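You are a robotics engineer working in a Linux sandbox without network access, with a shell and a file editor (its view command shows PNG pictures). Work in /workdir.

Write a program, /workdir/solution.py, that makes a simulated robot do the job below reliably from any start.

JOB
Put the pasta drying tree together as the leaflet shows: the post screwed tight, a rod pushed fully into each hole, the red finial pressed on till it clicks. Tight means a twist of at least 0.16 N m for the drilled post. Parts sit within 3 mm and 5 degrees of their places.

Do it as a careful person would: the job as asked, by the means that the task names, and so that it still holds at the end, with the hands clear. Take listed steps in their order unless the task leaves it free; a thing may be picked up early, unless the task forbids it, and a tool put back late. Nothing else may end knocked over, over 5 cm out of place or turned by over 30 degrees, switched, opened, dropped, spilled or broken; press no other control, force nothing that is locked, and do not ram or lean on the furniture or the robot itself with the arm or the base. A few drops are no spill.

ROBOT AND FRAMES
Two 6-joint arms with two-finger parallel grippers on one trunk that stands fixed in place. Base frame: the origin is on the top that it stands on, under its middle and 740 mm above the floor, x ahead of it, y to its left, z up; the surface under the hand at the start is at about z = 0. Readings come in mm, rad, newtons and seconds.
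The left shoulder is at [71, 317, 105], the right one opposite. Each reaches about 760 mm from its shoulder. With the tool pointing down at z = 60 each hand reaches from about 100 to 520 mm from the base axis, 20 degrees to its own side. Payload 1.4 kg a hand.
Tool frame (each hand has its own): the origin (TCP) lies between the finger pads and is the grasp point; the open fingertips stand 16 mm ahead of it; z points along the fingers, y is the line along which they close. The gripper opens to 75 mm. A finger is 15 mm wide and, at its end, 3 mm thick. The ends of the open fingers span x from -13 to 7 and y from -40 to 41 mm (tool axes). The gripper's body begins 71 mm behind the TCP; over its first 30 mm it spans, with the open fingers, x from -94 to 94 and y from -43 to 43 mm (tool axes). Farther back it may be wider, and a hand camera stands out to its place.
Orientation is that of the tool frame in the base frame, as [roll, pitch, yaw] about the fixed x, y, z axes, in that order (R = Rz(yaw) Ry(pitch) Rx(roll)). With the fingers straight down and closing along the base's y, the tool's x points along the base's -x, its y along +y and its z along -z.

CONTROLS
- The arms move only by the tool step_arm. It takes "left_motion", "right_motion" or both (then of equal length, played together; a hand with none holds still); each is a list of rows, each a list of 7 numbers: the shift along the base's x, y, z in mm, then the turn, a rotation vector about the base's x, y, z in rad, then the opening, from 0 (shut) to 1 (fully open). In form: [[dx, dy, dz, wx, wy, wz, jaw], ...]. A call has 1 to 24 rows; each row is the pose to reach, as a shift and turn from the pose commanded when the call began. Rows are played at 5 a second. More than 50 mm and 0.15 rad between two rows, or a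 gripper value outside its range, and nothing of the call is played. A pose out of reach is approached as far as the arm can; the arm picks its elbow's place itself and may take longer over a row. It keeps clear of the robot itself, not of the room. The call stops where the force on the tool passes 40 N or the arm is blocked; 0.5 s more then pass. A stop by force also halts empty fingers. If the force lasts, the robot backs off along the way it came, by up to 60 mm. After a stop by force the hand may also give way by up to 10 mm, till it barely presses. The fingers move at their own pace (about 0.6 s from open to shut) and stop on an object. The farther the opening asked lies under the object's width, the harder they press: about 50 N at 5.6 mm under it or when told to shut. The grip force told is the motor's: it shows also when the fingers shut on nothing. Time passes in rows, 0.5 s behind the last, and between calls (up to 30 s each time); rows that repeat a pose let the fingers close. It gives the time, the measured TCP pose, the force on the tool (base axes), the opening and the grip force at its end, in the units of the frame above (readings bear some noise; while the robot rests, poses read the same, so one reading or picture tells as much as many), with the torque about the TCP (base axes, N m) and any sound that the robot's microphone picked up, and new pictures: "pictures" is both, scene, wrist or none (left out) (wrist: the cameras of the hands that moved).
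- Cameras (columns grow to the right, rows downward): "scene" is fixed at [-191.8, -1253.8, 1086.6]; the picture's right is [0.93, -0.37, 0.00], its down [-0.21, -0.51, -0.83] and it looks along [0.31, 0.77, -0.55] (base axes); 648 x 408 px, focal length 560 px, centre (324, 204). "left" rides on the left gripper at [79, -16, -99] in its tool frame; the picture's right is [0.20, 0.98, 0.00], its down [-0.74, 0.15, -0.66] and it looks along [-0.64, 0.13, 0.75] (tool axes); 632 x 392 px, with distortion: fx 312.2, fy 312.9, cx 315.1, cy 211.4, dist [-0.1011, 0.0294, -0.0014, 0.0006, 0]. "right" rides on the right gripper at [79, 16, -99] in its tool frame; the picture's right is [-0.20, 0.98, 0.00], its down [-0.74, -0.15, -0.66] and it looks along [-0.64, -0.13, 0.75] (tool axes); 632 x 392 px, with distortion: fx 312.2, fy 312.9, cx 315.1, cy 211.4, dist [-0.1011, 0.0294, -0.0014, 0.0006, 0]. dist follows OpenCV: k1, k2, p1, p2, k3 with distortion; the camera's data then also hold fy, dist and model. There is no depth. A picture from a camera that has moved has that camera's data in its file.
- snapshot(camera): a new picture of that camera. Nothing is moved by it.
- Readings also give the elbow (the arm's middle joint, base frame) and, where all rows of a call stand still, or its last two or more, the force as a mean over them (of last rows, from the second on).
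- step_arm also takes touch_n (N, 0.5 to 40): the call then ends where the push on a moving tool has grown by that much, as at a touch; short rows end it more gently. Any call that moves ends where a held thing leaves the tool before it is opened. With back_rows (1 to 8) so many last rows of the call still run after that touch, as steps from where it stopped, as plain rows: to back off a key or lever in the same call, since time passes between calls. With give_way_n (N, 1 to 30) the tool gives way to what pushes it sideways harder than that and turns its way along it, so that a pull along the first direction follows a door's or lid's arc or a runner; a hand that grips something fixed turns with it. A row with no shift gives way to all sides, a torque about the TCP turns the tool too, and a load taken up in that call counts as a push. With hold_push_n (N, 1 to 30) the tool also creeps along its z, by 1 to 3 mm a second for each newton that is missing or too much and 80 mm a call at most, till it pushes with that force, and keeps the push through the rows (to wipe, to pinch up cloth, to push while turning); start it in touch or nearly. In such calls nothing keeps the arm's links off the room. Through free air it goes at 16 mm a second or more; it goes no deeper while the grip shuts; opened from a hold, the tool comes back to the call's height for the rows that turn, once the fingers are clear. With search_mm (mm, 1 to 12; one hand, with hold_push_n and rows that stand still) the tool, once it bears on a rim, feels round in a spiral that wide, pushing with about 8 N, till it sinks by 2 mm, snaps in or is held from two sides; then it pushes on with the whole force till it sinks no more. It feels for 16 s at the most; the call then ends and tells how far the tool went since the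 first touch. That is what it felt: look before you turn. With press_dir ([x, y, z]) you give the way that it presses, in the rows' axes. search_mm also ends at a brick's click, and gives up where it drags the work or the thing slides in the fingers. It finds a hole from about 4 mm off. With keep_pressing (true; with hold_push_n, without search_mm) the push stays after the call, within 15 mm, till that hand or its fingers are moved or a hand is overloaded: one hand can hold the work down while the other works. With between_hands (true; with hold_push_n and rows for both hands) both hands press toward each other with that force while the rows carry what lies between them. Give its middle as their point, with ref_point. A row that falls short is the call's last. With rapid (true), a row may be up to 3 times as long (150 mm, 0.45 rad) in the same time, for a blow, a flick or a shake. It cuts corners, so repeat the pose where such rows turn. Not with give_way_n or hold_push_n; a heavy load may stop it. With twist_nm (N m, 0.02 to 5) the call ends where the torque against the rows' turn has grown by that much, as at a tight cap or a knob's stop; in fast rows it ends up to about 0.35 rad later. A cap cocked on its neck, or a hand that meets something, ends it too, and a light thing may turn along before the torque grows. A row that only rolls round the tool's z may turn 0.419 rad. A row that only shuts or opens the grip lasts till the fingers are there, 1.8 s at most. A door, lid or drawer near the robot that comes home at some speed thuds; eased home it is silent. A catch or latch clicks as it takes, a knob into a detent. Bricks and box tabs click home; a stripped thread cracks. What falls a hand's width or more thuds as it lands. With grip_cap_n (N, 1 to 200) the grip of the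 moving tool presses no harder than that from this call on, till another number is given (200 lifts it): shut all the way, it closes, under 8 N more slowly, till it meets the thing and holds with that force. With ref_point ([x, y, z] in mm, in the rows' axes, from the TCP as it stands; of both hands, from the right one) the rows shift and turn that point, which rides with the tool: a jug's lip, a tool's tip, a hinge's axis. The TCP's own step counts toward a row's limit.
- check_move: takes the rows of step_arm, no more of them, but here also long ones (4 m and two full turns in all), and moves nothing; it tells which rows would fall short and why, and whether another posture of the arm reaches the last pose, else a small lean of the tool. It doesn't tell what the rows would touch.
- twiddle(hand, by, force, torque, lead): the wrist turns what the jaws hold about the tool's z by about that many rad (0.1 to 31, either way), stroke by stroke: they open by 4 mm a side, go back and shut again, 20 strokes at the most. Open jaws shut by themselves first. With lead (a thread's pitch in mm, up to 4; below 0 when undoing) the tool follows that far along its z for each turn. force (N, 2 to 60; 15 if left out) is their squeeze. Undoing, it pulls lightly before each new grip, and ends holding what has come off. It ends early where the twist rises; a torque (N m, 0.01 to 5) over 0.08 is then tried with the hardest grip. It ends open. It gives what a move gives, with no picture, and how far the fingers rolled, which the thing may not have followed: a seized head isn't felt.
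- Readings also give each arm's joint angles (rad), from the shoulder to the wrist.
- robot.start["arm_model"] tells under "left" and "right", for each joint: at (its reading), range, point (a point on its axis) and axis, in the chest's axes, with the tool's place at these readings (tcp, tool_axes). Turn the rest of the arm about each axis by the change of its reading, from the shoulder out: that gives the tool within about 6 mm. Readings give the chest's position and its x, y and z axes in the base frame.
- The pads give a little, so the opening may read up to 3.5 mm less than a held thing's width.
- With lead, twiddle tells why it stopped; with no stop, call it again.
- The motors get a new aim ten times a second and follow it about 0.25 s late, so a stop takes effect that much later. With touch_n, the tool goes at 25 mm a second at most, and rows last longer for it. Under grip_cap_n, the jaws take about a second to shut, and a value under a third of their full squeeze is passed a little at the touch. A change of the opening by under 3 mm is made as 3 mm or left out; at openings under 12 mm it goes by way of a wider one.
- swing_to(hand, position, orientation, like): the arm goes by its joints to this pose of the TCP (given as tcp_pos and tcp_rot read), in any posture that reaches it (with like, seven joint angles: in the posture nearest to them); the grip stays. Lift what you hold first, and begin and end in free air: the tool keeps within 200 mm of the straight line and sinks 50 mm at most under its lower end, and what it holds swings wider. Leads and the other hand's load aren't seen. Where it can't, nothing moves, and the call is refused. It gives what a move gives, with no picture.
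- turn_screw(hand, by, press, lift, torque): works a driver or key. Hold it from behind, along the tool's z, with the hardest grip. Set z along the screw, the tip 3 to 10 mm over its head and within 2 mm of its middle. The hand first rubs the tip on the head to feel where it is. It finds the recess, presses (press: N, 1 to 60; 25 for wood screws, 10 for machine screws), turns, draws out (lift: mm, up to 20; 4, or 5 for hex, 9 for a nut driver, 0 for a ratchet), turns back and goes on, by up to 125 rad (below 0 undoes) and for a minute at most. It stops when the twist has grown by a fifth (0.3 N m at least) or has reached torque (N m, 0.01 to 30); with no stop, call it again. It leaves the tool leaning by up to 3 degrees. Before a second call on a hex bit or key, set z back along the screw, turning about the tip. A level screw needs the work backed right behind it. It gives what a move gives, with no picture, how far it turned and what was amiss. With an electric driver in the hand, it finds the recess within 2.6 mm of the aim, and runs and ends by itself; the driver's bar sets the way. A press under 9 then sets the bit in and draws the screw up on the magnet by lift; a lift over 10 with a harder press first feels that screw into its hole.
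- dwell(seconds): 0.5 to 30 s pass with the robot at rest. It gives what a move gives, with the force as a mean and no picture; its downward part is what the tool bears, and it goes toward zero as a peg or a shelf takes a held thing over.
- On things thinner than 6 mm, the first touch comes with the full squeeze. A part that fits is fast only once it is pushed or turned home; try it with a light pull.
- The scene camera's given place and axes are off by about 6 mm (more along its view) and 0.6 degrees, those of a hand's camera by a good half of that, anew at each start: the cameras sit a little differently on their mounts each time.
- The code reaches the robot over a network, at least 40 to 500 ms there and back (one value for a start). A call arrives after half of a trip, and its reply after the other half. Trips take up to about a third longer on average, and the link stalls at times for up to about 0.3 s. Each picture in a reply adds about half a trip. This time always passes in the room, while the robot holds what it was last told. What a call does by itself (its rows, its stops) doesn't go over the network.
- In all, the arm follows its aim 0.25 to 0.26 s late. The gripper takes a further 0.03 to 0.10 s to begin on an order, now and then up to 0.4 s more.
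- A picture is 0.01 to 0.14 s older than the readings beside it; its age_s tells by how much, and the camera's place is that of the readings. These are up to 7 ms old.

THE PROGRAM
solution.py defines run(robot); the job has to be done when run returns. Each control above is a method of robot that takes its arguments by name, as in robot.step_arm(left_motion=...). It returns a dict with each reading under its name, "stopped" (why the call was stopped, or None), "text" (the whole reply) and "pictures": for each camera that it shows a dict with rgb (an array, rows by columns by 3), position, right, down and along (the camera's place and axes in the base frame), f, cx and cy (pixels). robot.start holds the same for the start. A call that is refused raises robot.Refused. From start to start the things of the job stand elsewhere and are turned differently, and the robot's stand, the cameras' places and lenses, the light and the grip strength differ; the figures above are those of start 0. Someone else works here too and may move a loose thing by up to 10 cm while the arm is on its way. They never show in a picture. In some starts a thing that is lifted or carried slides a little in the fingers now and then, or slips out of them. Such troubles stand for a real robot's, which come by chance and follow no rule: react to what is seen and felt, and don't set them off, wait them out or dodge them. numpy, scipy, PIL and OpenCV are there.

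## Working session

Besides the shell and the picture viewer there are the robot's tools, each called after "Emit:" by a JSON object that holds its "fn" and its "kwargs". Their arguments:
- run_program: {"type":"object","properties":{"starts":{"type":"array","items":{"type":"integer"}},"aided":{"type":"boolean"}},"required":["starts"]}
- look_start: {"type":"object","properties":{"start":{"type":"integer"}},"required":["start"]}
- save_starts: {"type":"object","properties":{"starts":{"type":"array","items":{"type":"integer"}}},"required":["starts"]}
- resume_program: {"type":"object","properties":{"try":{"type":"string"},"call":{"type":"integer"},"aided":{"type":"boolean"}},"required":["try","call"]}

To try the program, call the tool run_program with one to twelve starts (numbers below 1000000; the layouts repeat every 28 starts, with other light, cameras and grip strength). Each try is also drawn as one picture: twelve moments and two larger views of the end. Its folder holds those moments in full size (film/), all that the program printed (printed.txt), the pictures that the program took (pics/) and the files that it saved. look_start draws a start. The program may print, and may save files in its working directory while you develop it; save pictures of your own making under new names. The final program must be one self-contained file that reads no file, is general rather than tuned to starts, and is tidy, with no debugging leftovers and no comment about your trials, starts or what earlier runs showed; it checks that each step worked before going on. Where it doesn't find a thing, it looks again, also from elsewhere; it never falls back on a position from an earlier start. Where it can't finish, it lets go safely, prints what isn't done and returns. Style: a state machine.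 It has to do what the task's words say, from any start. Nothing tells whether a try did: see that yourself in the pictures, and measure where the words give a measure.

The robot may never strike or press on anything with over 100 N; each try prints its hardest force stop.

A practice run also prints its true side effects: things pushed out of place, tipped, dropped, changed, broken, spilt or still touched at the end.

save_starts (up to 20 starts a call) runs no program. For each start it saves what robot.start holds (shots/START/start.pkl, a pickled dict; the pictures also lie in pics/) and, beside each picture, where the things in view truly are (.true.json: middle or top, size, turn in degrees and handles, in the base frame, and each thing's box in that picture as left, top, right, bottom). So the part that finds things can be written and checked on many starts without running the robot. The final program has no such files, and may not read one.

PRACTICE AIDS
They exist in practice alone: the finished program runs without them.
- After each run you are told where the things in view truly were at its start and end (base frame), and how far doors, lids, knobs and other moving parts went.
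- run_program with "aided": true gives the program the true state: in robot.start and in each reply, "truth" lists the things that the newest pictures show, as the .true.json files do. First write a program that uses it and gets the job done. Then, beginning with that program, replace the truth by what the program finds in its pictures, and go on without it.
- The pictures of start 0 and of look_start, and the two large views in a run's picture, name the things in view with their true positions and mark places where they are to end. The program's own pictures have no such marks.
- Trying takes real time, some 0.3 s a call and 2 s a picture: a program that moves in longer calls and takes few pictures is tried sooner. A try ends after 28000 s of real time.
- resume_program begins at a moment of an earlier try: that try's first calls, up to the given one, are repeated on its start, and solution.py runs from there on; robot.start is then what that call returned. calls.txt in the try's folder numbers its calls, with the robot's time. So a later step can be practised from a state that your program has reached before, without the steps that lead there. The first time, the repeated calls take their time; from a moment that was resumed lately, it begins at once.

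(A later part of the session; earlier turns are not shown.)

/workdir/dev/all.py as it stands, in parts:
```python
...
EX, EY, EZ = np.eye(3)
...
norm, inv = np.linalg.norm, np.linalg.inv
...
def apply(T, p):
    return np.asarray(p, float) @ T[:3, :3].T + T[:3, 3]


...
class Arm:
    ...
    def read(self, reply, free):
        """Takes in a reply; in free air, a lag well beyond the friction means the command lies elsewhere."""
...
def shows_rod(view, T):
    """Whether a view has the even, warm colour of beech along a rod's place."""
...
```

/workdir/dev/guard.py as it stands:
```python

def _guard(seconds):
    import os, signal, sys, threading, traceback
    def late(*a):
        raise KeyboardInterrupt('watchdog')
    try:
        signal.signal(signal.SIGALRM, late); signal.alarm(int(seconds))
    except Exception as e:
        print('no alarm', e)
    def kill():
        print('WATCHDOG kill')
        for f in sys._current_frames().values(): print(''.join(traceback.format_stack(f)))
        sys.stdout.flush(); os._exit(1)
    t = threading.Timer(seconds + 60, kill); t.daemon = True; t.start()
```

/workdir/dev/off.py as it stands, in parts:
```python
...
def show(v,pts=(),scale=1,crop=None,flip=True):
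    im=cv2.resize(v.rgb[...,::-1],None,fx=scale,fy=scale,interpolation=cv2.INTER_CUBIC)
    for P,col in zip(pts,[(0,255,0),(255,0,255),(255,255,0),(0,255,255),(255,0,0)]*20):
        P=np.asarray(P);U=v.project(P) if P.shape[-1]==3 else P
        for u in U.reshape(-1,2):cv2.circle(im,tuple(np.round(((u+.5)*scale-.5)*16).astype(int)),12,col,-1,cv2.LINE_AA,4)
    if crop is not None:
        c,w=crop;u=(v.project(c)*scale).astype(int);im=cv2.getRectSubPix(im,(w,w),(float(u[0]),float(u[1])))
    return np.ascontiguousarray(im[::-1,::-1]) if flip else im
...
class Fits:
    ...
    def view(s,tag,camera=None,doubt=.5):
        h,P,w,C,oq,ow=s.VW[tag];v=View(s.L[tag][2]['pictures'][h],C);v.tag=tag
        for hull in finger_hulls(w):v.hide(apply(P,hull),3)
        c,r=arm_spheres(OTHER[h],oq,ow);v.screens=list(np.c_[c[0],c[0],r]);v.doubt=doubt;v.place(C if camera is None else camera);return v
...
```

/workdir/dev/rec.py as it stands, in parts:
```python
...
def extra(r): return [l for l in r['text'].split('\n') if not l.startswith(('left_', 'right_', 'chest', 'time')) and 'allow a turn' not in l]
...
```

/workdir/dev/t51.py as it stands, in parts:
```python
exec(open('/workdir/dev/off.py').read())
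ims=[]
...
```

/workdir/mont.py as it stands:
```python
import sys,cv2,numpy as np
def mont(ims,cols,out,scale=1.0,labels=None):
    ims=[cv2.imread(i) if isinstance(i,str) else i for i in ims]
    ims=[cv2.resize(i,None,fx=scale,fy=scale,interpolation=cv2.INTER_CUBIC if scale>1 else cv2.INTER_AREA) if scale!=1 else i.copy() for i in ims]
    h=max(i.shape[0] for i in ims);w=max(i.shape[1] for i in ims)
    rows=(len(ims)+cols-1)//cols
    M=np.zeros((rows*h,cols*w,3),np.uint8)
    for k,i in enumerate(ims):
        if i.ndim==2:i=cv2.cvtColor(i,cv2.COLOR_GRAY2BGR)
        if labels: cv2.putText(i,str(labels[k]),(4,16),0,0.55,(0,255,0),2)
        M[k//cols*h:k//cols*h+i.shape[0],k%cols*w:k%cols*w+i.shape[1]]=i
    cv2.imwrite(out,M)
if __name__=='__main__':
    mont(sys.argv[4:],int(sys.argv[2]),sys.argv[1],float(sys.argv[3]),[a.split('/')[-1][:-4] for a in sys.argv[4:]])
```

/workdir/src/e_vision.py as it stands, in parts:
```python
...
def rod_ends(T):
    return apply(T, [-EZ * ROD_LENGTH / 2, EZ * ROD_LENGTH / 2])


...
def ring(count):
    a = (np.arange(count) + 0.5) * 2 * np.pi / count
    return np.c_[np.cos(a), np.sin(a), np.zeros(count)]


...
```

View /tmp/a.png

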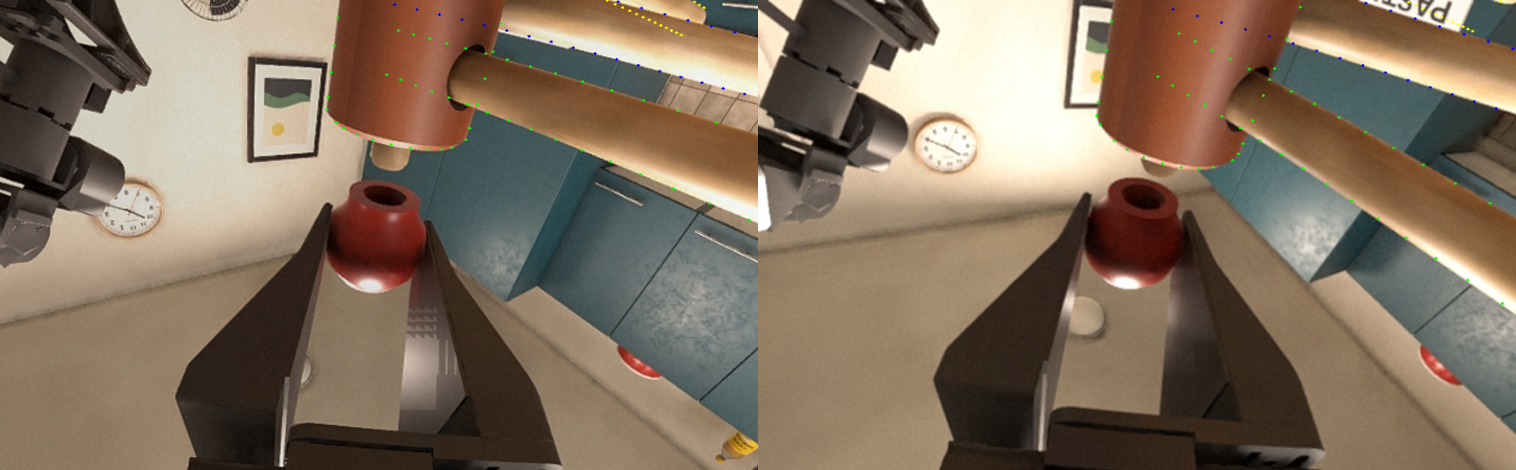

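```bash
cd /workdir && python3 build.py dev/job.py 6000 V=2
```

```text
(no output)
```

Emit:
{"fn": "run_program", "kwargs": {"starts": [66,63,76]}}

```text
start 66: the program ran to its end; ended at 2093 s after 1007 calls; force stops 0; side effects: none; picture: runs/039_start66/film.png
truly, at the start (base frame, mm): pasta tree foot middle [391.0, 211.0, 20.0], turned -6.0 degrees; beech rod middle [350.0, 406.0, 24.0], turned 0.0 degrees; beech rod middle [350.0, 451.0, 24.0], turned 0.0 degrees; beech rod middle [340.0, 502.0, 20.0], turned -172.0 degrees; beech rod middle [496.0, 481.0, 14.0], turned 85.0 degrees; beech rod middle [350.0, 586.0, 24.0], turned 0.0 degrees; beech rod middle [309.0, -92.0, 24.0], turned -4.0 degrees; beech rod middle [305.0, -137.0, 24.0], turned -4.0 degrees; beech rod middle [302.0, -182.0, 24.0], turned -4.0 degrees; beech rod middle [299.0, -227.0, 24.0], turned -4.0 degrees; drilled post middle [357.0, -29.0, 35.0], turned -94.0 degrees; red finial middle [429.0, 696.0, 18.0], turned 147.0 degrees; right rod board middle [346.0, -124.0, 18.0], turned -94.0 degrees; left rod board middle [390.0, 505.0, 12.0], turned -90.0 degrees; pasta tree leaflet middle [662.0, -158.0, 133.0], turned -90.0 degrees
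truly, at the end (base frame, mm): pasta tree foot middle [373.0, 176.0, 20.0], turned 101.0 degrees; beech rod middle [391.0, 104.0, 136.0], turned 104.0 degrees; beech rod middle [434.0, 134.0, 154.0], turned 146.0 degrees; beech rod middle [447.0, 183.0, 172.0], turned 6.0 degrees; beech rod middle [380.0, 249.0, 208.0], turned -95.0 degrees; beech rod middle [332.0, 237.0, 226.0], turned -56.0 degrees; beech rod middle [495.0, 46.0, 6.0], turned -39.0 degrees; beech rod middle [305.0, 147.0, 262.0], turned -157.0 degrees; beech rod middle [341.0, 109.0, 279.0], turned -115.0 degrees; drilled post middle [373.0, 176.0, 168.0], turned 14.0 degrees; red finial middle [373.0, 176.0, 317.0], turned 139.0 degrees; left rod board middle [390.0, 502.0, 12.0], turned -90.0 degrees; right rod board middle [347.0, -121.0, 18.0], turned -95.0 degrees
Trouble: the tree isn't where it was.
Trouble: the rod doesn't go in.
Trouble: rod and hole aren't seen together.
Trouble: the rod doesn't find its seat.
Trouble: the rod isn't seen in its hole.
Trouble: the rod isn't seen in its hole.
Trouble: the tree isn't where it was.
The tree is put together.

start 63: the program ran to its end; ended at 1940 s after 860 calls; force stops 0; side effects: none; picture: runs/039_start63/film.png
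truly, at the start (base frame, mm): pasta tree foot middle [269.0, -92.0, 20.0], turned 44.0 degrees; beech rod middle [300.0, 156.0, 24.0], turned 0.0 degrees; beech rod middle [447.0, 343.0, 14.0], turned -70.0 degrees; beech rod middle [300.0, 246.0, 24.0], turned 0.0 degrees; beech rod middle [300.0, 291.0, 24.0], turned 0.0 degrees; beech rod middle [226.0, 361.0, 14.0], turned 15.0 degrees; beech rod middle [300.0, -346.0, 24.0], turned 0.0 degrees; beech rod middle [300.0, -391.0, 24.0], turned 0.0 degrees; beech rod middle [300.0, -436.0, 24.0], turned 0.0 degrees; beech rod middle [300.0, -481.0, 24.0], turned 0.0 degrees; drilled post middle [343.0, -279.0, 35.0], turned -90.0 degrees; red finial middle [174.0, 81.0, 18.0], turned 82.0 degrees; left rod board middle [340.0, 255.0, 12.0], turned -90.0 degrees; right rod board middle [340.0, -375.0, 18.0], turned -90.0 degrees; pasta tree leaflet middle [630.0, -430.0, 133.0], turned -90.0 degrees; yellow t-shirt middle [548.0, -51.0, 32.0], its own corners (two of the hem, then the upper outer ends) [[469.0, -55.0, 1.0], [541.0, -47.0, 1.0], [597.0, -149.0, 1.0], [493.0, 26.0, 1.0]], the middle of its top edge [632.0, -73.0, 5.0], 21% lying open
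truly, at the end (base frame, mm): pasta tree foot middle [314.0, -65.0, 20.0], turned -55.0 degrees; beech rod middle [326.0, 8.0, 280.0], turned 81.0 degrees; beech rod middle [389.0, -65.0, 244.0], turned -179.0 degrees; beech rod middle [329.0, -138.0, 208.0], turned -79.0 degrees; beech rod middle [372.0, -111.0, 226.0], turned 141.0 degrees; beech rod middle [370.0, -17.0, 262.0], turned 41.0 degrees; beech rod middle [275.0, -3.0, 136.0], turned -58.0 degrees; beech rod middle [244.0, -41.0, 154.0], turned -19.0 degrees; beech rod middle [247.0, -95.0, 172.0], turned 24.0 degrees; beech rod middle [279.0, -130.0, 190.0], turned 61.0 degrees; drilled post middle [314.0, -65.0, 168.0], turned -148.0 degrees; red finial middle [314.0, -65.0, 317.0], turned -102.0 degrees; right rod board middle [340.0, -374.0, 18.0], turned -90.0 degrees; left rod board middle [342.0, 256.0, 12.0], turned -90.0 degrees; pasta tree leaflet middle [630.0, -430.0, 133.0], turned -90.0 degrees
Trouble: the right hand missed the rod.
The tree is put together.

start 76: the program ran to its end; ended at 1673 s after 792 calls; force stops 0; side effects: none; picture: runs/039_start76/film.png
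truly, at the start (base frame, mm): pasta tree foot middle [364.0, -129.0, 20.0], turned -65.0 degrees; beech rod middle [348.0, 141.0, 24.0], turned -9.0 degrees; beech rod middle [356.0, 185.0, 24.0], turned -9.0 degrees; beech rod middle [363.0, 230.0, 24.0], turned -9.0 degrees; beech rod middle [471.0, 146.0, 14.0], turned -89.0 degrees; beech rod middle [473.0, 303.0, 14.0], turned 140.0 degrees; beech rod middle [350.0, -396.0, 24.0], turned 0.0 degrees; beech rod middle [350.0, -441.0, 24.0], turned 0.0 degrees; beech rod middle [350.0, -486.0, 24.0], turned 0.0 degrees; beech rod middle [350.0, -531.0, 24.0], turned 0.0 degrees; drilled post middle [393.0, -329.0, 35.0], turned -90.0 degrees; red finial middle [547.0, 144.0, 26.0], turned 55.0 degrees; left rod board middle [404.0, 233.0, 12.0], turned -99.0 degrees; right rod board middle [390.0, -425.0, 18.0], turned -90.0 degrees; yellow t-shirt middle [598.0, -101.0, 32.0], its own corners (two of the hem, then the upper outer ends) [[519.0, -105.0, 1.0], [591.0, -97.0, 1.0], [647.0, -199.0, 1.0], [543.0, -24.0, 1.0]], the middle of its top edge [682.0, -123.0, 5.0], 21% lying open; pasta tree leaflet middle [681.0, -465.0, 133.0], turned -89.0 degrees
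truly, at the end (base frame, mm): pasta tree foot middle [352.0, -108.0, 20.0], turned 167.0 degrees; beech rod middle [351.0, -182.0, 208.0], turned -91.0 degrees; beech rod middle [425.0, -122.0, 244.0], turned 169.0 degrees; beech rod middle [417.0, -71.0, 262.0], turned -151.0 degrees; beech rod middle [380.0, -39.0, 280.0], turned 68.0 degrees; beech rod middle [327.0, -38.0, 136.0], turned -70.0 degrees; beech rod middle [288.0, -71.0, 154.0], turned -29.0 degrees; beech rod middle [280.0, -123.0, 172.0], turned 12.0 degrees; beech rod middle [305.0, -164.0, 190.0], turned 50.0 degrees; drilled post middle [352.0, -108.0, 168.0], turned -160.0 degrees; red finial middle [352.0, -108.0, 317.0], turned 9.0 degrees; right rod board middle [390.0, -425.0, 18.0], turned -90.0 degrees; left rod board middle [404.0, 232.0, 12.0], turned -99.0 degrees
The tree is put together.
```

```bash
cd /workdir && ./oo 039
```

```text
== runs/039_start63
The tree is put together.
 found True True 9 [3532 4636]
> survey 54 t70 r96
 off73 x1 off76 x1 off79 x1> screw_post 205 t415 r540
 off250 x2 push 8:5 11:10 14:16 17:24 17:32 17:32 rod 264 0  [0 0.7] 0.4 []
 off309 x2 push 8:4 11:9 14:17 14:26 14:31 17:32 rod 321 1  [0.2 0.4] 0.9 []
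 off360 x2 push 8:7 11:12 14:19 14:27 14:32 17:32 rod 372 2  [0.3 1.4] 0.9 []
 off417 x4 push 8:5 11:9 14:16 17:24 17:32 17:33 rod 429 3  [0 -0.7] 0.9 []
 fit 442 pick rod 0.70/44 [6.8 -1.1 0.7]
 TROUBLE 444 the right hand missed the rod [(fetch_rod 2316) (pick 1730) (g 2778) (close_on 1674)]
 off493 x2 push 8:5 11:6 14:10 17:15 20:22 23:31 23:33 rod 506 4  [0 -0.9] 0.9 []
 off552 x2 push 8:4 11:5 14:11 17:19 17:25 20:31 23:32 rod 565 5  [0.3 -0.8] 0.9 []
 fit 594 hand_over rod 0.00/0 [0 0 0.]
 off612 x2 push 8:5 11:9 14:16 17:24 17:31 20:33 23:34(4) rod 625 6  [0 1.2] 0.9 []
 fit 654 hand_over rod 0.00/0 [0 0 0.]
 off672 x2 push 8:4 11:5 14:10 17:15 20:22 23:30 23:32 26:34(6) rod 686 7  [0 0.1] 0.9 []
 off757 x8 push 8:3 11:7 14:11 17:17 20:24(4) 23:30(6) 26:32(7) rod 770 8  [0.4 1.1] 0.9 []
 finial [177 76.3 16.5] tilt 0.45 []
 off827 x1 off829 x1 off833 x1 off835 x1 off837 x1 press 18.61 right [6 -3 17.]
 gap [-0.3 -0 1.2] []
 press 13.4 [-0.3 0.2 -1.9] [heard: snap]
 gap [-0.4 0.1 -0] []
> finish 860 t1940 r2916
== runs/039_start66
The tree is put together.
 found True True 9 [3313 3782]
> survey 54 t58 r90
 off72 x1 off75 x1> screw_post 197 t371 r503
 off249 x2 push 8:6 11:11 14:18 14:25 17:32 17:32 rod 261 0  [0 1.] 0.9 []
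 fit 280 hand_over rod 0.69/20 [0 -0.1 -0.3]
 off299 x2 push 8:3 11:9 14:18 14:27 14:31 17:31 rod 311 1  [0.7 1] 0.9 []
 fit 353 hand_over rod 0.62/18 [-0.1 -0.9 -1.7]
 off371 x2 push 8:5 11:11 14:19 14:27 14:31 17:31 rod 384 2  [0.6 1.9] 0.9 []
 fit 404 see_tree post 0.67/34 [-1.2 -0.6 -0.5] foot 0.00/0 [-1.3 -0.5 -0.5]
 TROUBLE 404 the tree isnt where it was [(turn_tree 2293) (shift_tree 2010) (see_tree 1934) (see_tree 1931)]
 fit 432 hand_over rod 0.69/20 [-0 0 -0.]
 off450 x2 push 8:4 11:5 14:10 17:19 17:26 17:32 20:33(4) rod 463 3  [0 1.] 0.9 []
 fit 481 hand_over rod 0.68/21 [0.3 0.1 0.1]
 off503 x3 push 8:4 11:5 14:10 17:17 20:26 20:32 23:33 rod 518 4  [0 10.8 1.2] 0.4 []
 fit 536 hand_over rod 0.68/21 [0.2 -0.4 -0.4]
 off553 x2 push 8:5 11:11 14:21 14:31 14:32 17:32 rod 565 5  [0 0.7] 0.9 []
 off603 x2 fit 607 measure rod 0.69/35 [-0.7 2.7 -0.1]
 off611 x2 fit 613 measure rod 0.64/32 [0.7 3.1 0.2]
 off622 x4 push 8:5 11:6 14:6(5) 17:7(7) 20:7(9) 23:9(17) TROUBLE 629 the rod doesnt go in [(push_rod 2431)]
 off652 x1 fit 654 measure rod 0.66/35 [-3.5 8.1 -1.2]
 off658 x3 fit 662 measure rod 0.52/26 [-1.6 2.7 -0.7]
 off662 x1 fit 666 measure rod 0.70/37 [-4.8 7.6 -1.7]
 off666 x1 fit 668 measure rod 0.50/25 [-1.3 1.6 -0.6]
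 TROUBLE 668 rod and hole arent seen together [(start_rod 2376) (enter 1823) (offset 1808) (measure 2371)]
 off701 x4 fit 704 measure rod 0.70/37 [-3.8 7.8 -1.3]
 off704 x1 fit 708 measure rod 0.68/36 [-3.3 8.3 -1]
 off714 x3 TROUBLE 714 the rod doesnt find its seat [(start_rod 2376) (enter 1832)]
 off735 x1 fit 737 measure rod 0.70/37 [-3.3 8 -1.2]
 off739 x2 push 8:15(6) 8:21(6) 11:36 11:45(5) TROUBLE 757 the rod isnt seen in its hole [(check_rod 2474)]
 TROUBLE 780 the rod isnt seen in its hole [(check_rod 2474)]
 rod 794 6  [0 -0.6] 1.3 []
 fit 814 hand_over rod 0.68/19 [-0.2 0.2 0.2]
 off833 x3 push 8:5 11:5 14:7 17:14 17:22 17:29 17:34 20:34 rod 849 7  [0 6.2 0.6] 0.4 []
 fit 877 hand_over rod 0.00/0 [0 0 0.]
 off897 x3 push 8:5 11:6 14:12 17:22(4) 17:29(6) 17:33(7) 20:35(10) fit 912 see_rod post 0.56/15 [-5 -0.8 5] foot 0.00/0 [-5.9 -1.8 5]
 TROUBLE 912 the tree isnt where it was [(check_rod 2465) (see_rod 2446)]
 rod 925 8  [0 1.6] 0.9 []
 fit 934 see_tree post 0.69/20 [-0.8 1.1 -6.6] foot 0.00/0 [-0.8 0.8 -6.6]
 finial [430.7 692.5 11.8] tilt 0.71 []
 off982 x1 off984 x1 press 18.56 left [6 3 17.]
 gap [0.4 0 1.6] []
 press 13.37 [-0 -0.6 -0.6] [heard: snap]
 gap [-0.1 -0 0.6] []
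> finish 1007 t2092 r3249
== runs/039_start76
The tree is put together.
 found True True 9 [2063 4513]
> survey 54 t61 r90
 off73 x1 off77 x1 off80 x1> screw_post 193 t365 r485
 off242 x3 push 8:6 11:11 14:17 17:27 17:34 20:34 rod 254 0  [0 2.7] 0.9 []
 off295 x3 push 8:5 11:10 14:19 14:28 14:33 17:33 rod 308 1  [0 1.3] 0.9 []
 off354 x4 push 8:4 11:6 14:11 17:19 17:26 17:32 20:32 rod 367 2  [0 1.] 0.9 []
 off414 x5 push 8:5 11:10 14:19 14:28 14:33 17:34 rod 426 3  [0 1.5] 0.9 []
 off461 x2 push 8:4 11:7 14:13 17:20 17:29 17:32 20:33 rod 474 4  [0 -0.6] 0.9 []
 off520 x2 push 8:3 11:10 14:20 14:28 14:31 17:31 rod 532 5  [0.6 0.3] 0.9 []
 off577 x2 push 8:6 11:14 11:19 14:29 14:32 17:31 rod 589 6  [0.6 0.2] 0.9 []
 off636 x2 push 8:3 11:6 14:12 17:20 17:27 17:31 20:31 rod 649 7  [0.7 2] 0.9 []
 off694 x2 push 8:6 11:13 11:19 14:27 14:31 17:31 rod 707 8  [0.6 3] 0.9 []
 finial [547.4 139 16.5] tilt 1.13 []
 off766 x1 off768 x1 off770 x1 press 18.01 right [6 -3 17.]
 gap [0 -0.1 1.7] []
 press 10.45 [0.8 -0.3 -2.5] [heard: snap]
 gap [-0.2 -0.2 0.3] []
> finish 792 t1672 r2528
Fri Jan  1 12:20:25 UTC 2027
```

View /workdir/runs/039_start66/film.png

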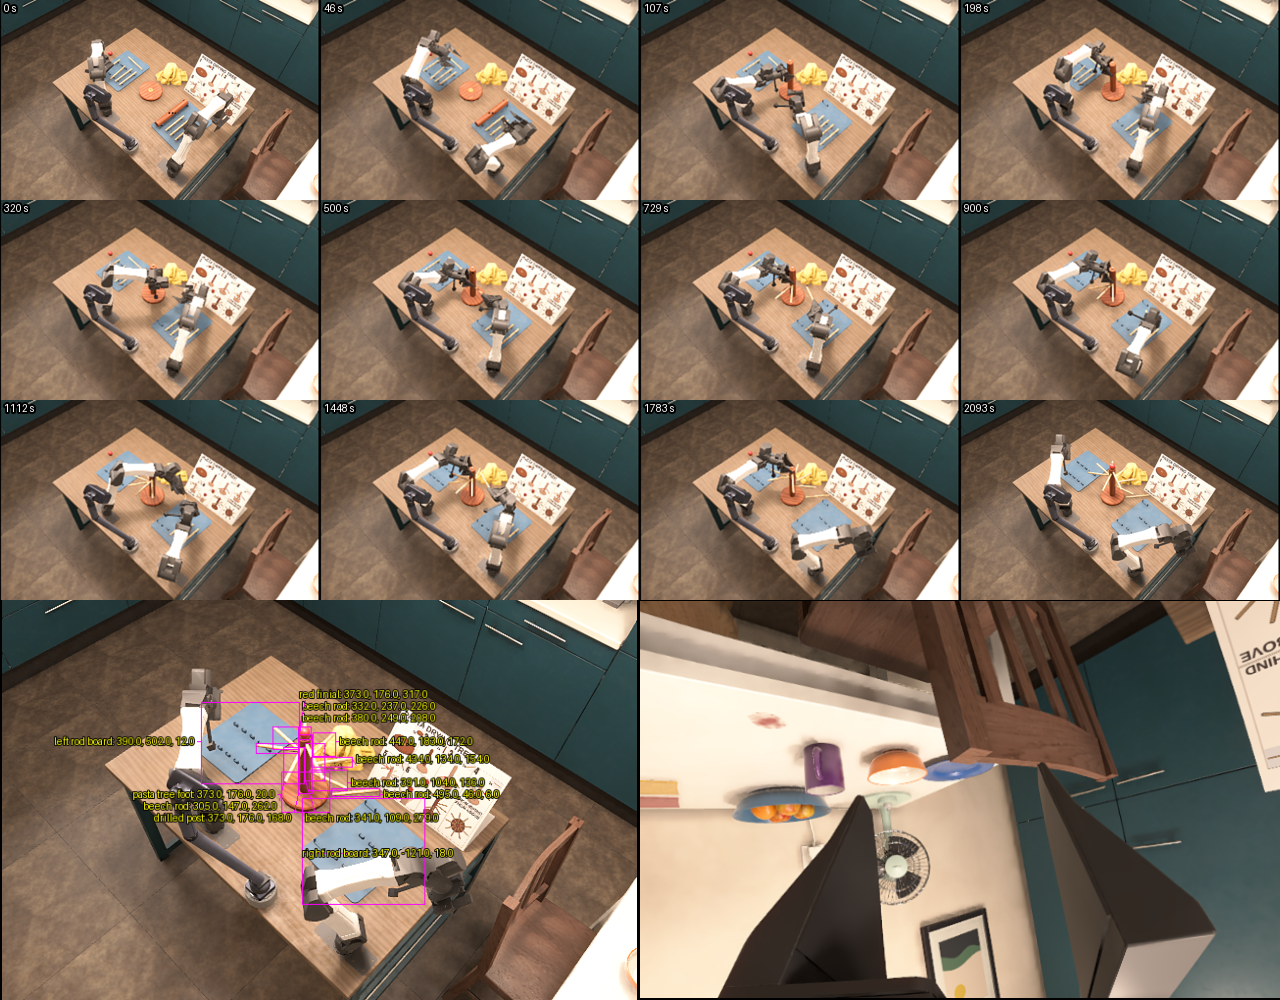

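```bash
cd /workdir && sed -n 270,286p src/i_job.py; grep -n "off 60\|off 61\|off 62\|off 73" runs/039_start66/out.txt | tr -s ' ' | cut -d: -f2 | tr '\n' ';'; cat > dev/t52.py <<'E'
exec(open('/workdir/dev/off.py').read())
X=Fits(sys.argv[1]);ims=[]
for f in X.F:
    if f['n'] in map(int,sys.argv[2:]):
        for tag,pts in f['pics'][-1:]:
            im=show(X.view(tag),pts,1,flip=False);cv2.putText(im,'%d %s'%(f['n'],['%.2f/%d'%q for q in f['q'][:2]]),(5,385),0,.6,(0,255,255),2)
            if ims and ims[-1][0]==f['n']:ims.pop()
            ims.append((f['n'],im))
ims=[cv2.resize(i,None,fx=.85,fy=.85,interpolation=cv2.INTER_AREA) for _,i in ims];ims+=[0*ims[0]]*(-len(ims)%3)
cv2.imwrite('/tmp/a.png',np.vstack([np.hstack(ims[i:i+3]) for i in range(0,len(ims),3)]))
E
python3 dev/t52.py 039_start66 553 603 607 622 654 737
```

```text
        self.grip_post(self.holder, *place)
        return self.start_rod if self.proud is None else self.regrip_rod

    def start_rod(self):
        """Sets the rod's tip into the mouth of the next hole."""
        hand, k = self.pusher, self.filled
        arm, grips = self.arms[hand], []
        ready = seated_rod(k, HOLE_DEPTH) @ pose(rot(EZ * self.around))

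        def measure():
            view, rod, bodies = self.look(hand), self.in_hand(hand), self.tree_bodies(0.03)
            fit_together([rod, trusted(view)], (16, 7, 3, 1.5))
            if hand not in self.rig.touching:
                grips.append(inv(arm.pose) @ rod.T)
            view.screens += ROD.capsules(rod.T)
            fit_together(bodies + [trusted(view)], (10, 6, 3, 2, 1.5, 1))
            if not (rod.plain(0.5) and bodies[0].plain()):
 off 601 [ 8.6 -1. -1.4] depth -3.8; off 603 [ 7.8 -0.8 2.8] depth -5.77; off 607 [-23. 2.5 -5.3] depth -6.87; off 611 [ 8.2 -0.9 1.7] depth -4.09; off 613 [-3. 0.3 -0.4] depth -2.3; off 617 [ 7.6 -0.9 -0.3] depth -5.67; off 620 [-1.2 0.1 1. ] depth 1.84; off 622 [-3.3 0.4 1.1] depth 5.32; off 735 [-6.4 0.6 -0.5] depth -11.39; off 737 [-0.8 0.1 -1.3] depth 2.59; off 739 [-3.5 0.3 -0. ] depth 6.51;
```

View /tmp/a.png

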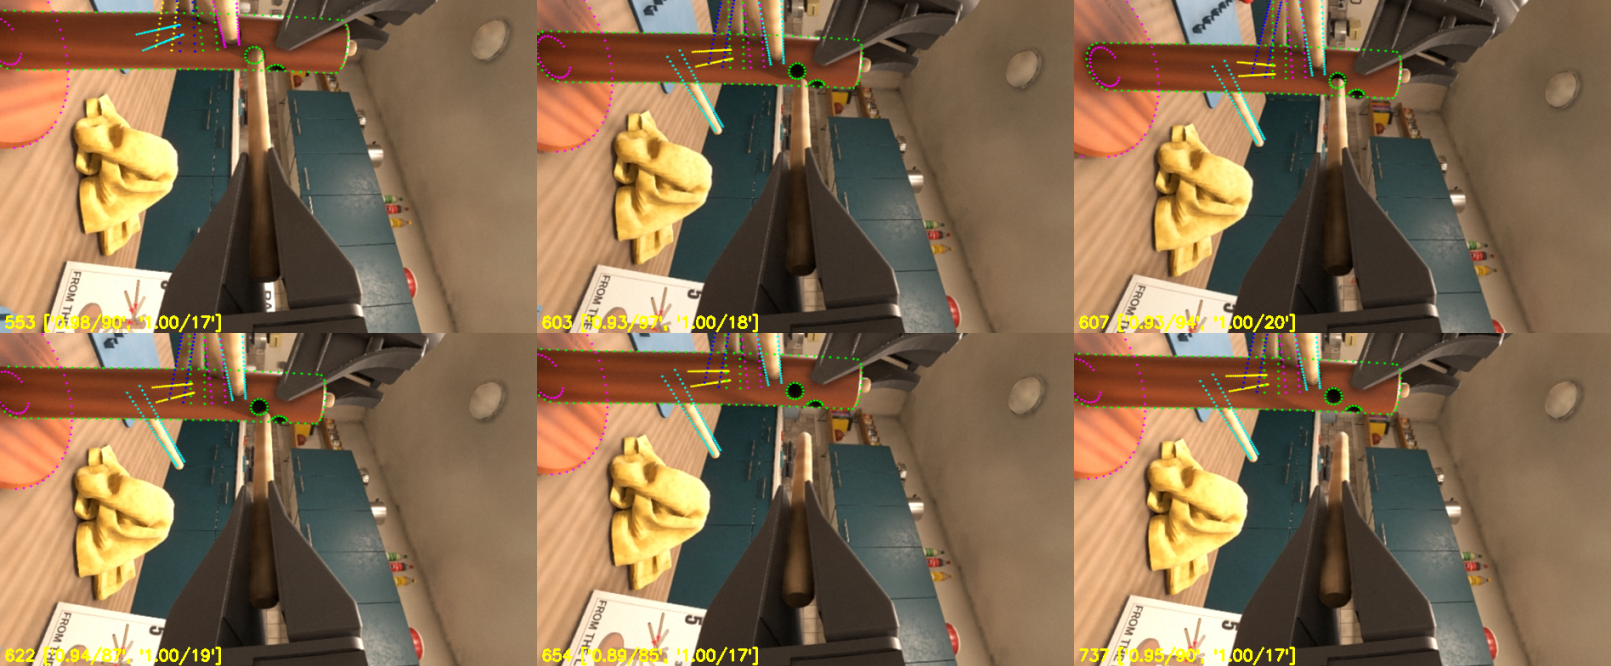

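```bash
cd /workdir && cat > dev/t53.py <<'E'
exec(open('/workdir/dev/off.py').read())
X=Fits(sys.argv[1]);ims=[];a,b=map(int,sys.argv[2:4])
for f in X.F:
    if a<=f['n']<=b and f['pre'][0][0]=='rod':
        tag=f['pre'][-1][4][0][0];P=X.VW[tag][1];v=X.view(tag)
        e0,e1=rod_ends(inv(P)@f['pre'][0][1]),rod_ends(inv(P)@f['T'][0])
        print(f['n'],f['who'],X.VW[tag][0],'%.1f'%X.VW[tag][2],'%.2f/%d'%f['q'][0],'pre',e0.ravel(),'fit',e1.ravel())
        if f['n'] in map(int,sys.argv[4:]):
            rings=lambda T:apply(T,np.vstack([6*ring(12)+EZ*s*85 for s in(-1,1)]))
            im=show(v,[np.vstack([rings(f['T'][0])]),rings(f['pre'][0][1])],2,flip=False)[:,490:750];im=np.ascontiguousarray(im);cv2.putText(im,str(f['n']),(5,20),0,.6,(0,255,255),2);ims.append(im)
cv2.imwrite('/tmp/a.png',np.hstack(ims))
E
python3 dev/t53.py 039_start66 540 656 549 551 599 601 603 607 611 654; sed -n 66,72p src/e_vision.py; sed -n 132,139p src/e_vision.py
```

```text
548 measure right 10.7 0.90/46 pre [ 21.2   0.  124.5 -15.    0.  -41.6] fit [ 23.1  -0.4 123.3 -14.8  -0.1 -42.4]
551 measure right 10.7 0.88/44 pre [ 21.2   0.  124.5 -15.    0.  -41.6] fit [ 23.2  -0.3 123.3 -15.   -0.1 -42.3]
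553 measure right 10.7 0.86/43 pre [ 21.2   0.  124.5 -15.   -0.  -41.6] fit [ 17.4  -1.2 124.3 -13.6  -0.1 -42.9]
578 pick left 33.7 1.00/61 pre [-73.9   1.4 109.   75.5  -0.2  27.9] fit [-73.1   1.9 108.9  76.3   0.6  27.7]
584 hand_over left 10.7 0.72/23 pre [-75.    0.   47.   74.   -0.  -34.9] fit [-75.9   0.1  45.4  74.7  -0.4 -33.3]
586 hand_over right 39.6 0.89/79 pre [  4.7   2.7  28.8  40.5  -1.8 194.9] fit [  9.3   0.9  29.   42.3  -6.6 195.6]
597 measure right 10.4 0.82/41 pre [ 17.2   0.  125.2 -16.7  -0.  -41.4] fit [ 13.4  -0.7 128.5 -14.6   0.1 -39.1]
601 measure right 10.4 0.71/35 pre [ 17.2  -0.  125.2 -16.7  -0.  -41.4] fit [  4.3  -0.5 129.5 -13.1   0.  -39.6]
603 measure right 10.4 0.85/40 pre [ 17.2  -0.  125.2 -16.7  -0.  -41.4] fit [ -4.7   0.2 128.6  -9.4  -0.1 -41.3]
607 measure right 10.4 0.69/35 pre [ 17.2  -0.  125.2 -16.7  -0.  -41.4] fit [ 18.6   0.6 127.7 -15.8  -0.1 -38.8]
611 measure right 10.4 0.72/36 pre [ 17.2  -0.  125.2 -16.7   0.  -41.4] fit [ 10.3  -0.3 128.9 -13.9  -0.  -39.3]
613 measure right 10.4 0.64/32 pre [ 17.2  -0.  125.2 -16.7   0.  -41.4] fit [ 13.4   0.4 128.8 -15.4  -0.  -38.7]
617 measure right 10.4 0.86/42 pre [ 17.2   0.  125.2 -16.7   0.  -41.4] fit [  5.6  -0.2 129.2 -12.9  -0.  -39.8]
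620 measure right 10.4 0.71/36 pre [ 17.2  -0.  125.2 -16.7   0.  -41.4] fit [  7.3   0.3 133.1 -11.7   0.2 -35.8]
622 measure right 10.4 0.73/36 pre [ 17.2  -0.  125.2 -16.7   0.  -41.4] fit [  4.9   0.4 129.6 -13.7   0.3 -39.4]
648 measure right 10.4 0.83/44 pre [ 17.2   0.  125.2 -16.7  -0.  -41.4] fit [ 11.   -1.5 133.4  -7.9   0.2 -35.5]
652 measure right 10.4 0.75/40 pre [ 17.2  -0.  125.2 -16.7   0.  -41.4] fit [ 13.8  -0.1 133.4  -9.1  -0.1 -35. ]
654 measure right 10.4 0.66/35 pre [ 17.2   0.  125.2 -16.7  -0.  -41.4] fit [ 17.2  -0.2 132.9  -9.4  -0.1 -35. ]
656 measure right 10.4 0.77/41 pre [ 17.2  -0.  125.2 -16.7   0.  -41.4] fit [ 21.    0.6 134.  -14.3   0.4 -32.3]


def rod_outline(eye):
    return side_outline(eye, ROD_RADIUS, 4 - ROD_LENGTH / 2, ROD_LENGTH / 2 - 4, 28)


def foot_outline(eye):
                      bore[unit(eye - bore[:, 0])[:, 2] < -0.3]])


FOOT = Part("foot", foot_outline)
POST, BARE_POST = drilled(()), drilled(range(HOLES))
POST_SIDES = Part("post", lambda eye: side_outline(eye, POST_RADIUS, 20, POST_LENGTH - 20, 40), POST.solid)
ROD = Part("rod", rod_outline, capsule(-EZ * 81, EZ * 81, ROD_RADIUS + 0.5), 1.0, 10.8, 0.12)
ROD_SIDES = Part("rod", lambda eye: side_outline(eye, ROD_RADIUS, -60, 60, 16), ROD.solid, 1.0)
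```

View /tmp/a.png

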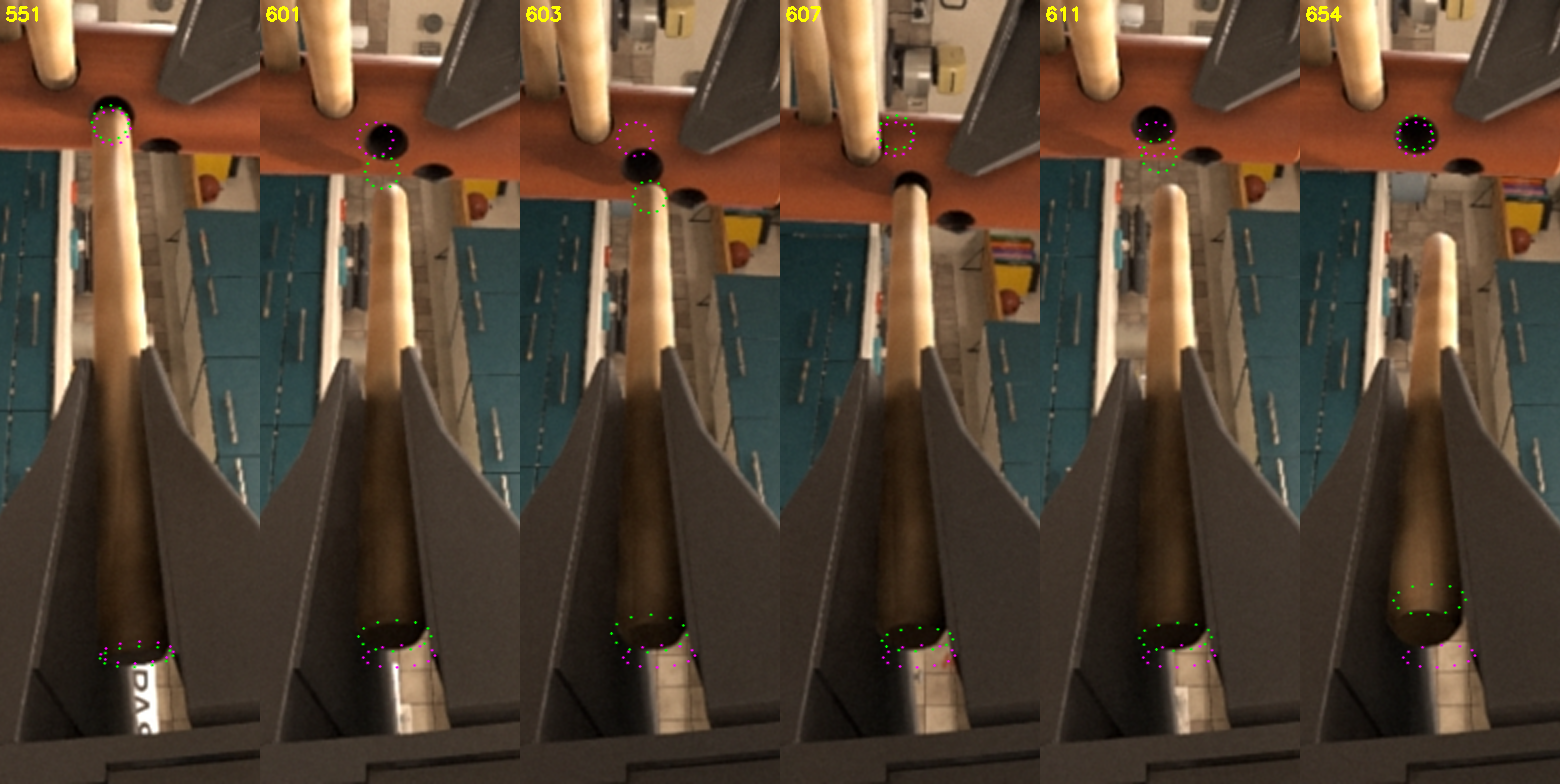

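```bash
cd /workdir && cat > dev/t54.py <<'E'
exec(open('/workdir/dev/off.py').read())
X=Fits('039_start66');ims=[]
print([(i,extra(r)) for i,(n,a,r) in enumerate(X.L) if 'heard' in r.get('text','')][:20])
for f in X.F:
    if f['who']=='see_rod' and 740<f['n']<800:
        tag=f['pre'][-1][4][0][0];v=X.view(tag);T=f['T'][-2];s=shows_rod(v,T);print(f['n'],'%.2f/%d'%f['q'][-2],s,end=' | ')
        if s or f['q'][-2][0]>.75:ims.append(show(v,[f['pics'][0][1][-1]*.8],1,flip=False) if 0 else cv2.resize(show(v,[f['pics'][0][1][-1]],1,flip=False),None,fx=.85,fy=.85))
ims+=[0*ims[0]]*(-len(ims)%3)
cv2.imwrite('/tmp/a.png',np.vstack([np.hstack(ims[i:i+3]) for i in range(0,len(ims),3)]))
E
python3 dev/t54.py
```

```text
[(745, ['heard: thud']), (1000, ['heard: snap'])]
749 0.59/19 False | 751 0.19/6 False | 753 0.62/20 True | 755 0.41/13 False | 757 0.66/21 False | 770 0.62/20 False | 773 0.44/14 False | 776 0.72/23 False | 778 0.53/17 False | 780 0.56/18 True | 790 0.44/14 False | 792 0.47/15 False | 794 0.56/18 True | 
```

View /tmp/a.png

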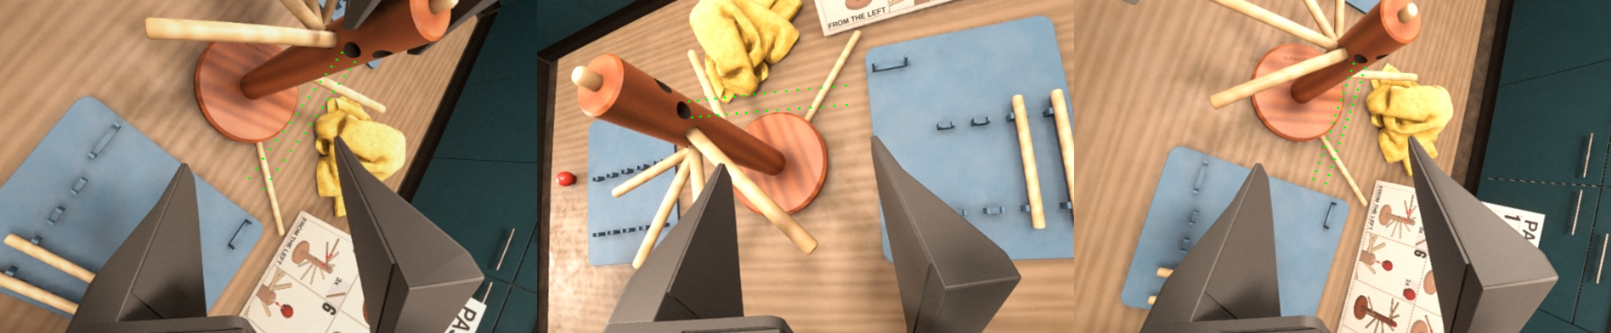

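```bash
cd /workdir && sed -n '/^def rod_contrast/,/^def nearest/p;/^def paleness/,/^def shows/p' src/e_vision.py; sed -n 15,33p src/e_vision.py; cat > dev/t55.py <<'E'
exec(open('/workdir/dev/off.py').read())
RUNS=['033_start12','033_start16','033_start19','038_start2','038_start44','038_start45','039_start63','039_start66','039_start76']
D=[];H=[]
for run in RUNS:
    X=Fits(run)
    for f in X.F:
        if f['who']=='see_rod':
            tag=f['pre'][-1][4][0][0];v=X.view(tag)
            absent=run=='039_start66' and 745<f['n']<800 or run=='033_start16' and f['n']>819
            D.append((run,f['n'],absent,v,f['T'][0],f['T'][-2],f['q'][-2],f['filled']))
        if f['who']=='measure' and f['pre'][0][0]=='rod':
            tag=f['pre'][-1][4][0][0];H.append((run,f['n'],f['filled'],X.view(tag),X.VW[tag][1],f['pre'][0],f['T'][0],f['q'][0]))
open('/tmp/D.frz','wb').write(pickle.dumps((D,H)));print(len(D),len(H))
E
python3 dev/t55.py
```

```text
def paleness(colour):
    light = np.log(colour + 15)
    return light[..., 1] + 0.3 * (light[..., 0] - light[..., 2])


def shows_rod(view, T):
def rod_contrast(views, points, way):
    """How much paler than both its flanks a rod through these points would be, and the views that tell."""
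    total, count = np.zeros(points.shape[:-1]), np.zeros(points.shape[:-1])
    for view in views:
        aside = unit(np.cross(way, view.eye - points))
        uv = view.project(points + np.multiply.outer([-9.5, -2.5, 2.5, 9.5], aside))
        pale, seen = paleness(view.sample(uv)), view.sees(uv).all(0)
        total += seen * np.clip(pale[1:3].mean(0) - np.maximum(pale[0], pale[3]), -0.1, 0.3)
        count += seen
    return total, count


def nearest_views(views, points, most):
def hole_mouth(k):
    return POST_RADIUS * level(k * HOLE_STEP) + EZ * (FIRST_HOLE + k * HOLE_RISE)


def hole_axis(k):
    return level(k * HOLE_STEP)


def hole_frame(k):
    """Axes at a hole's mouth: x across, y up the post and z out of the hole."""
    return pose(np.column_stack([np.cross(EZ, hole_axis(k)), EZ, hole_axis(k)]), hole_mouth(k))


def seated_rod(k, proud=0.0):
    return hole_frame(k) @ pose(p=EZ * (ROD_LENGTH / 2 - HOLE_DEPTH + proud))


def rod_ends(T):
    return apply(T, [-EZ * ROD_LENGTH / 2, EZ * ROD_LENGTH / 2])bash: 11517 Killed                     python3 dev/t55.py
```

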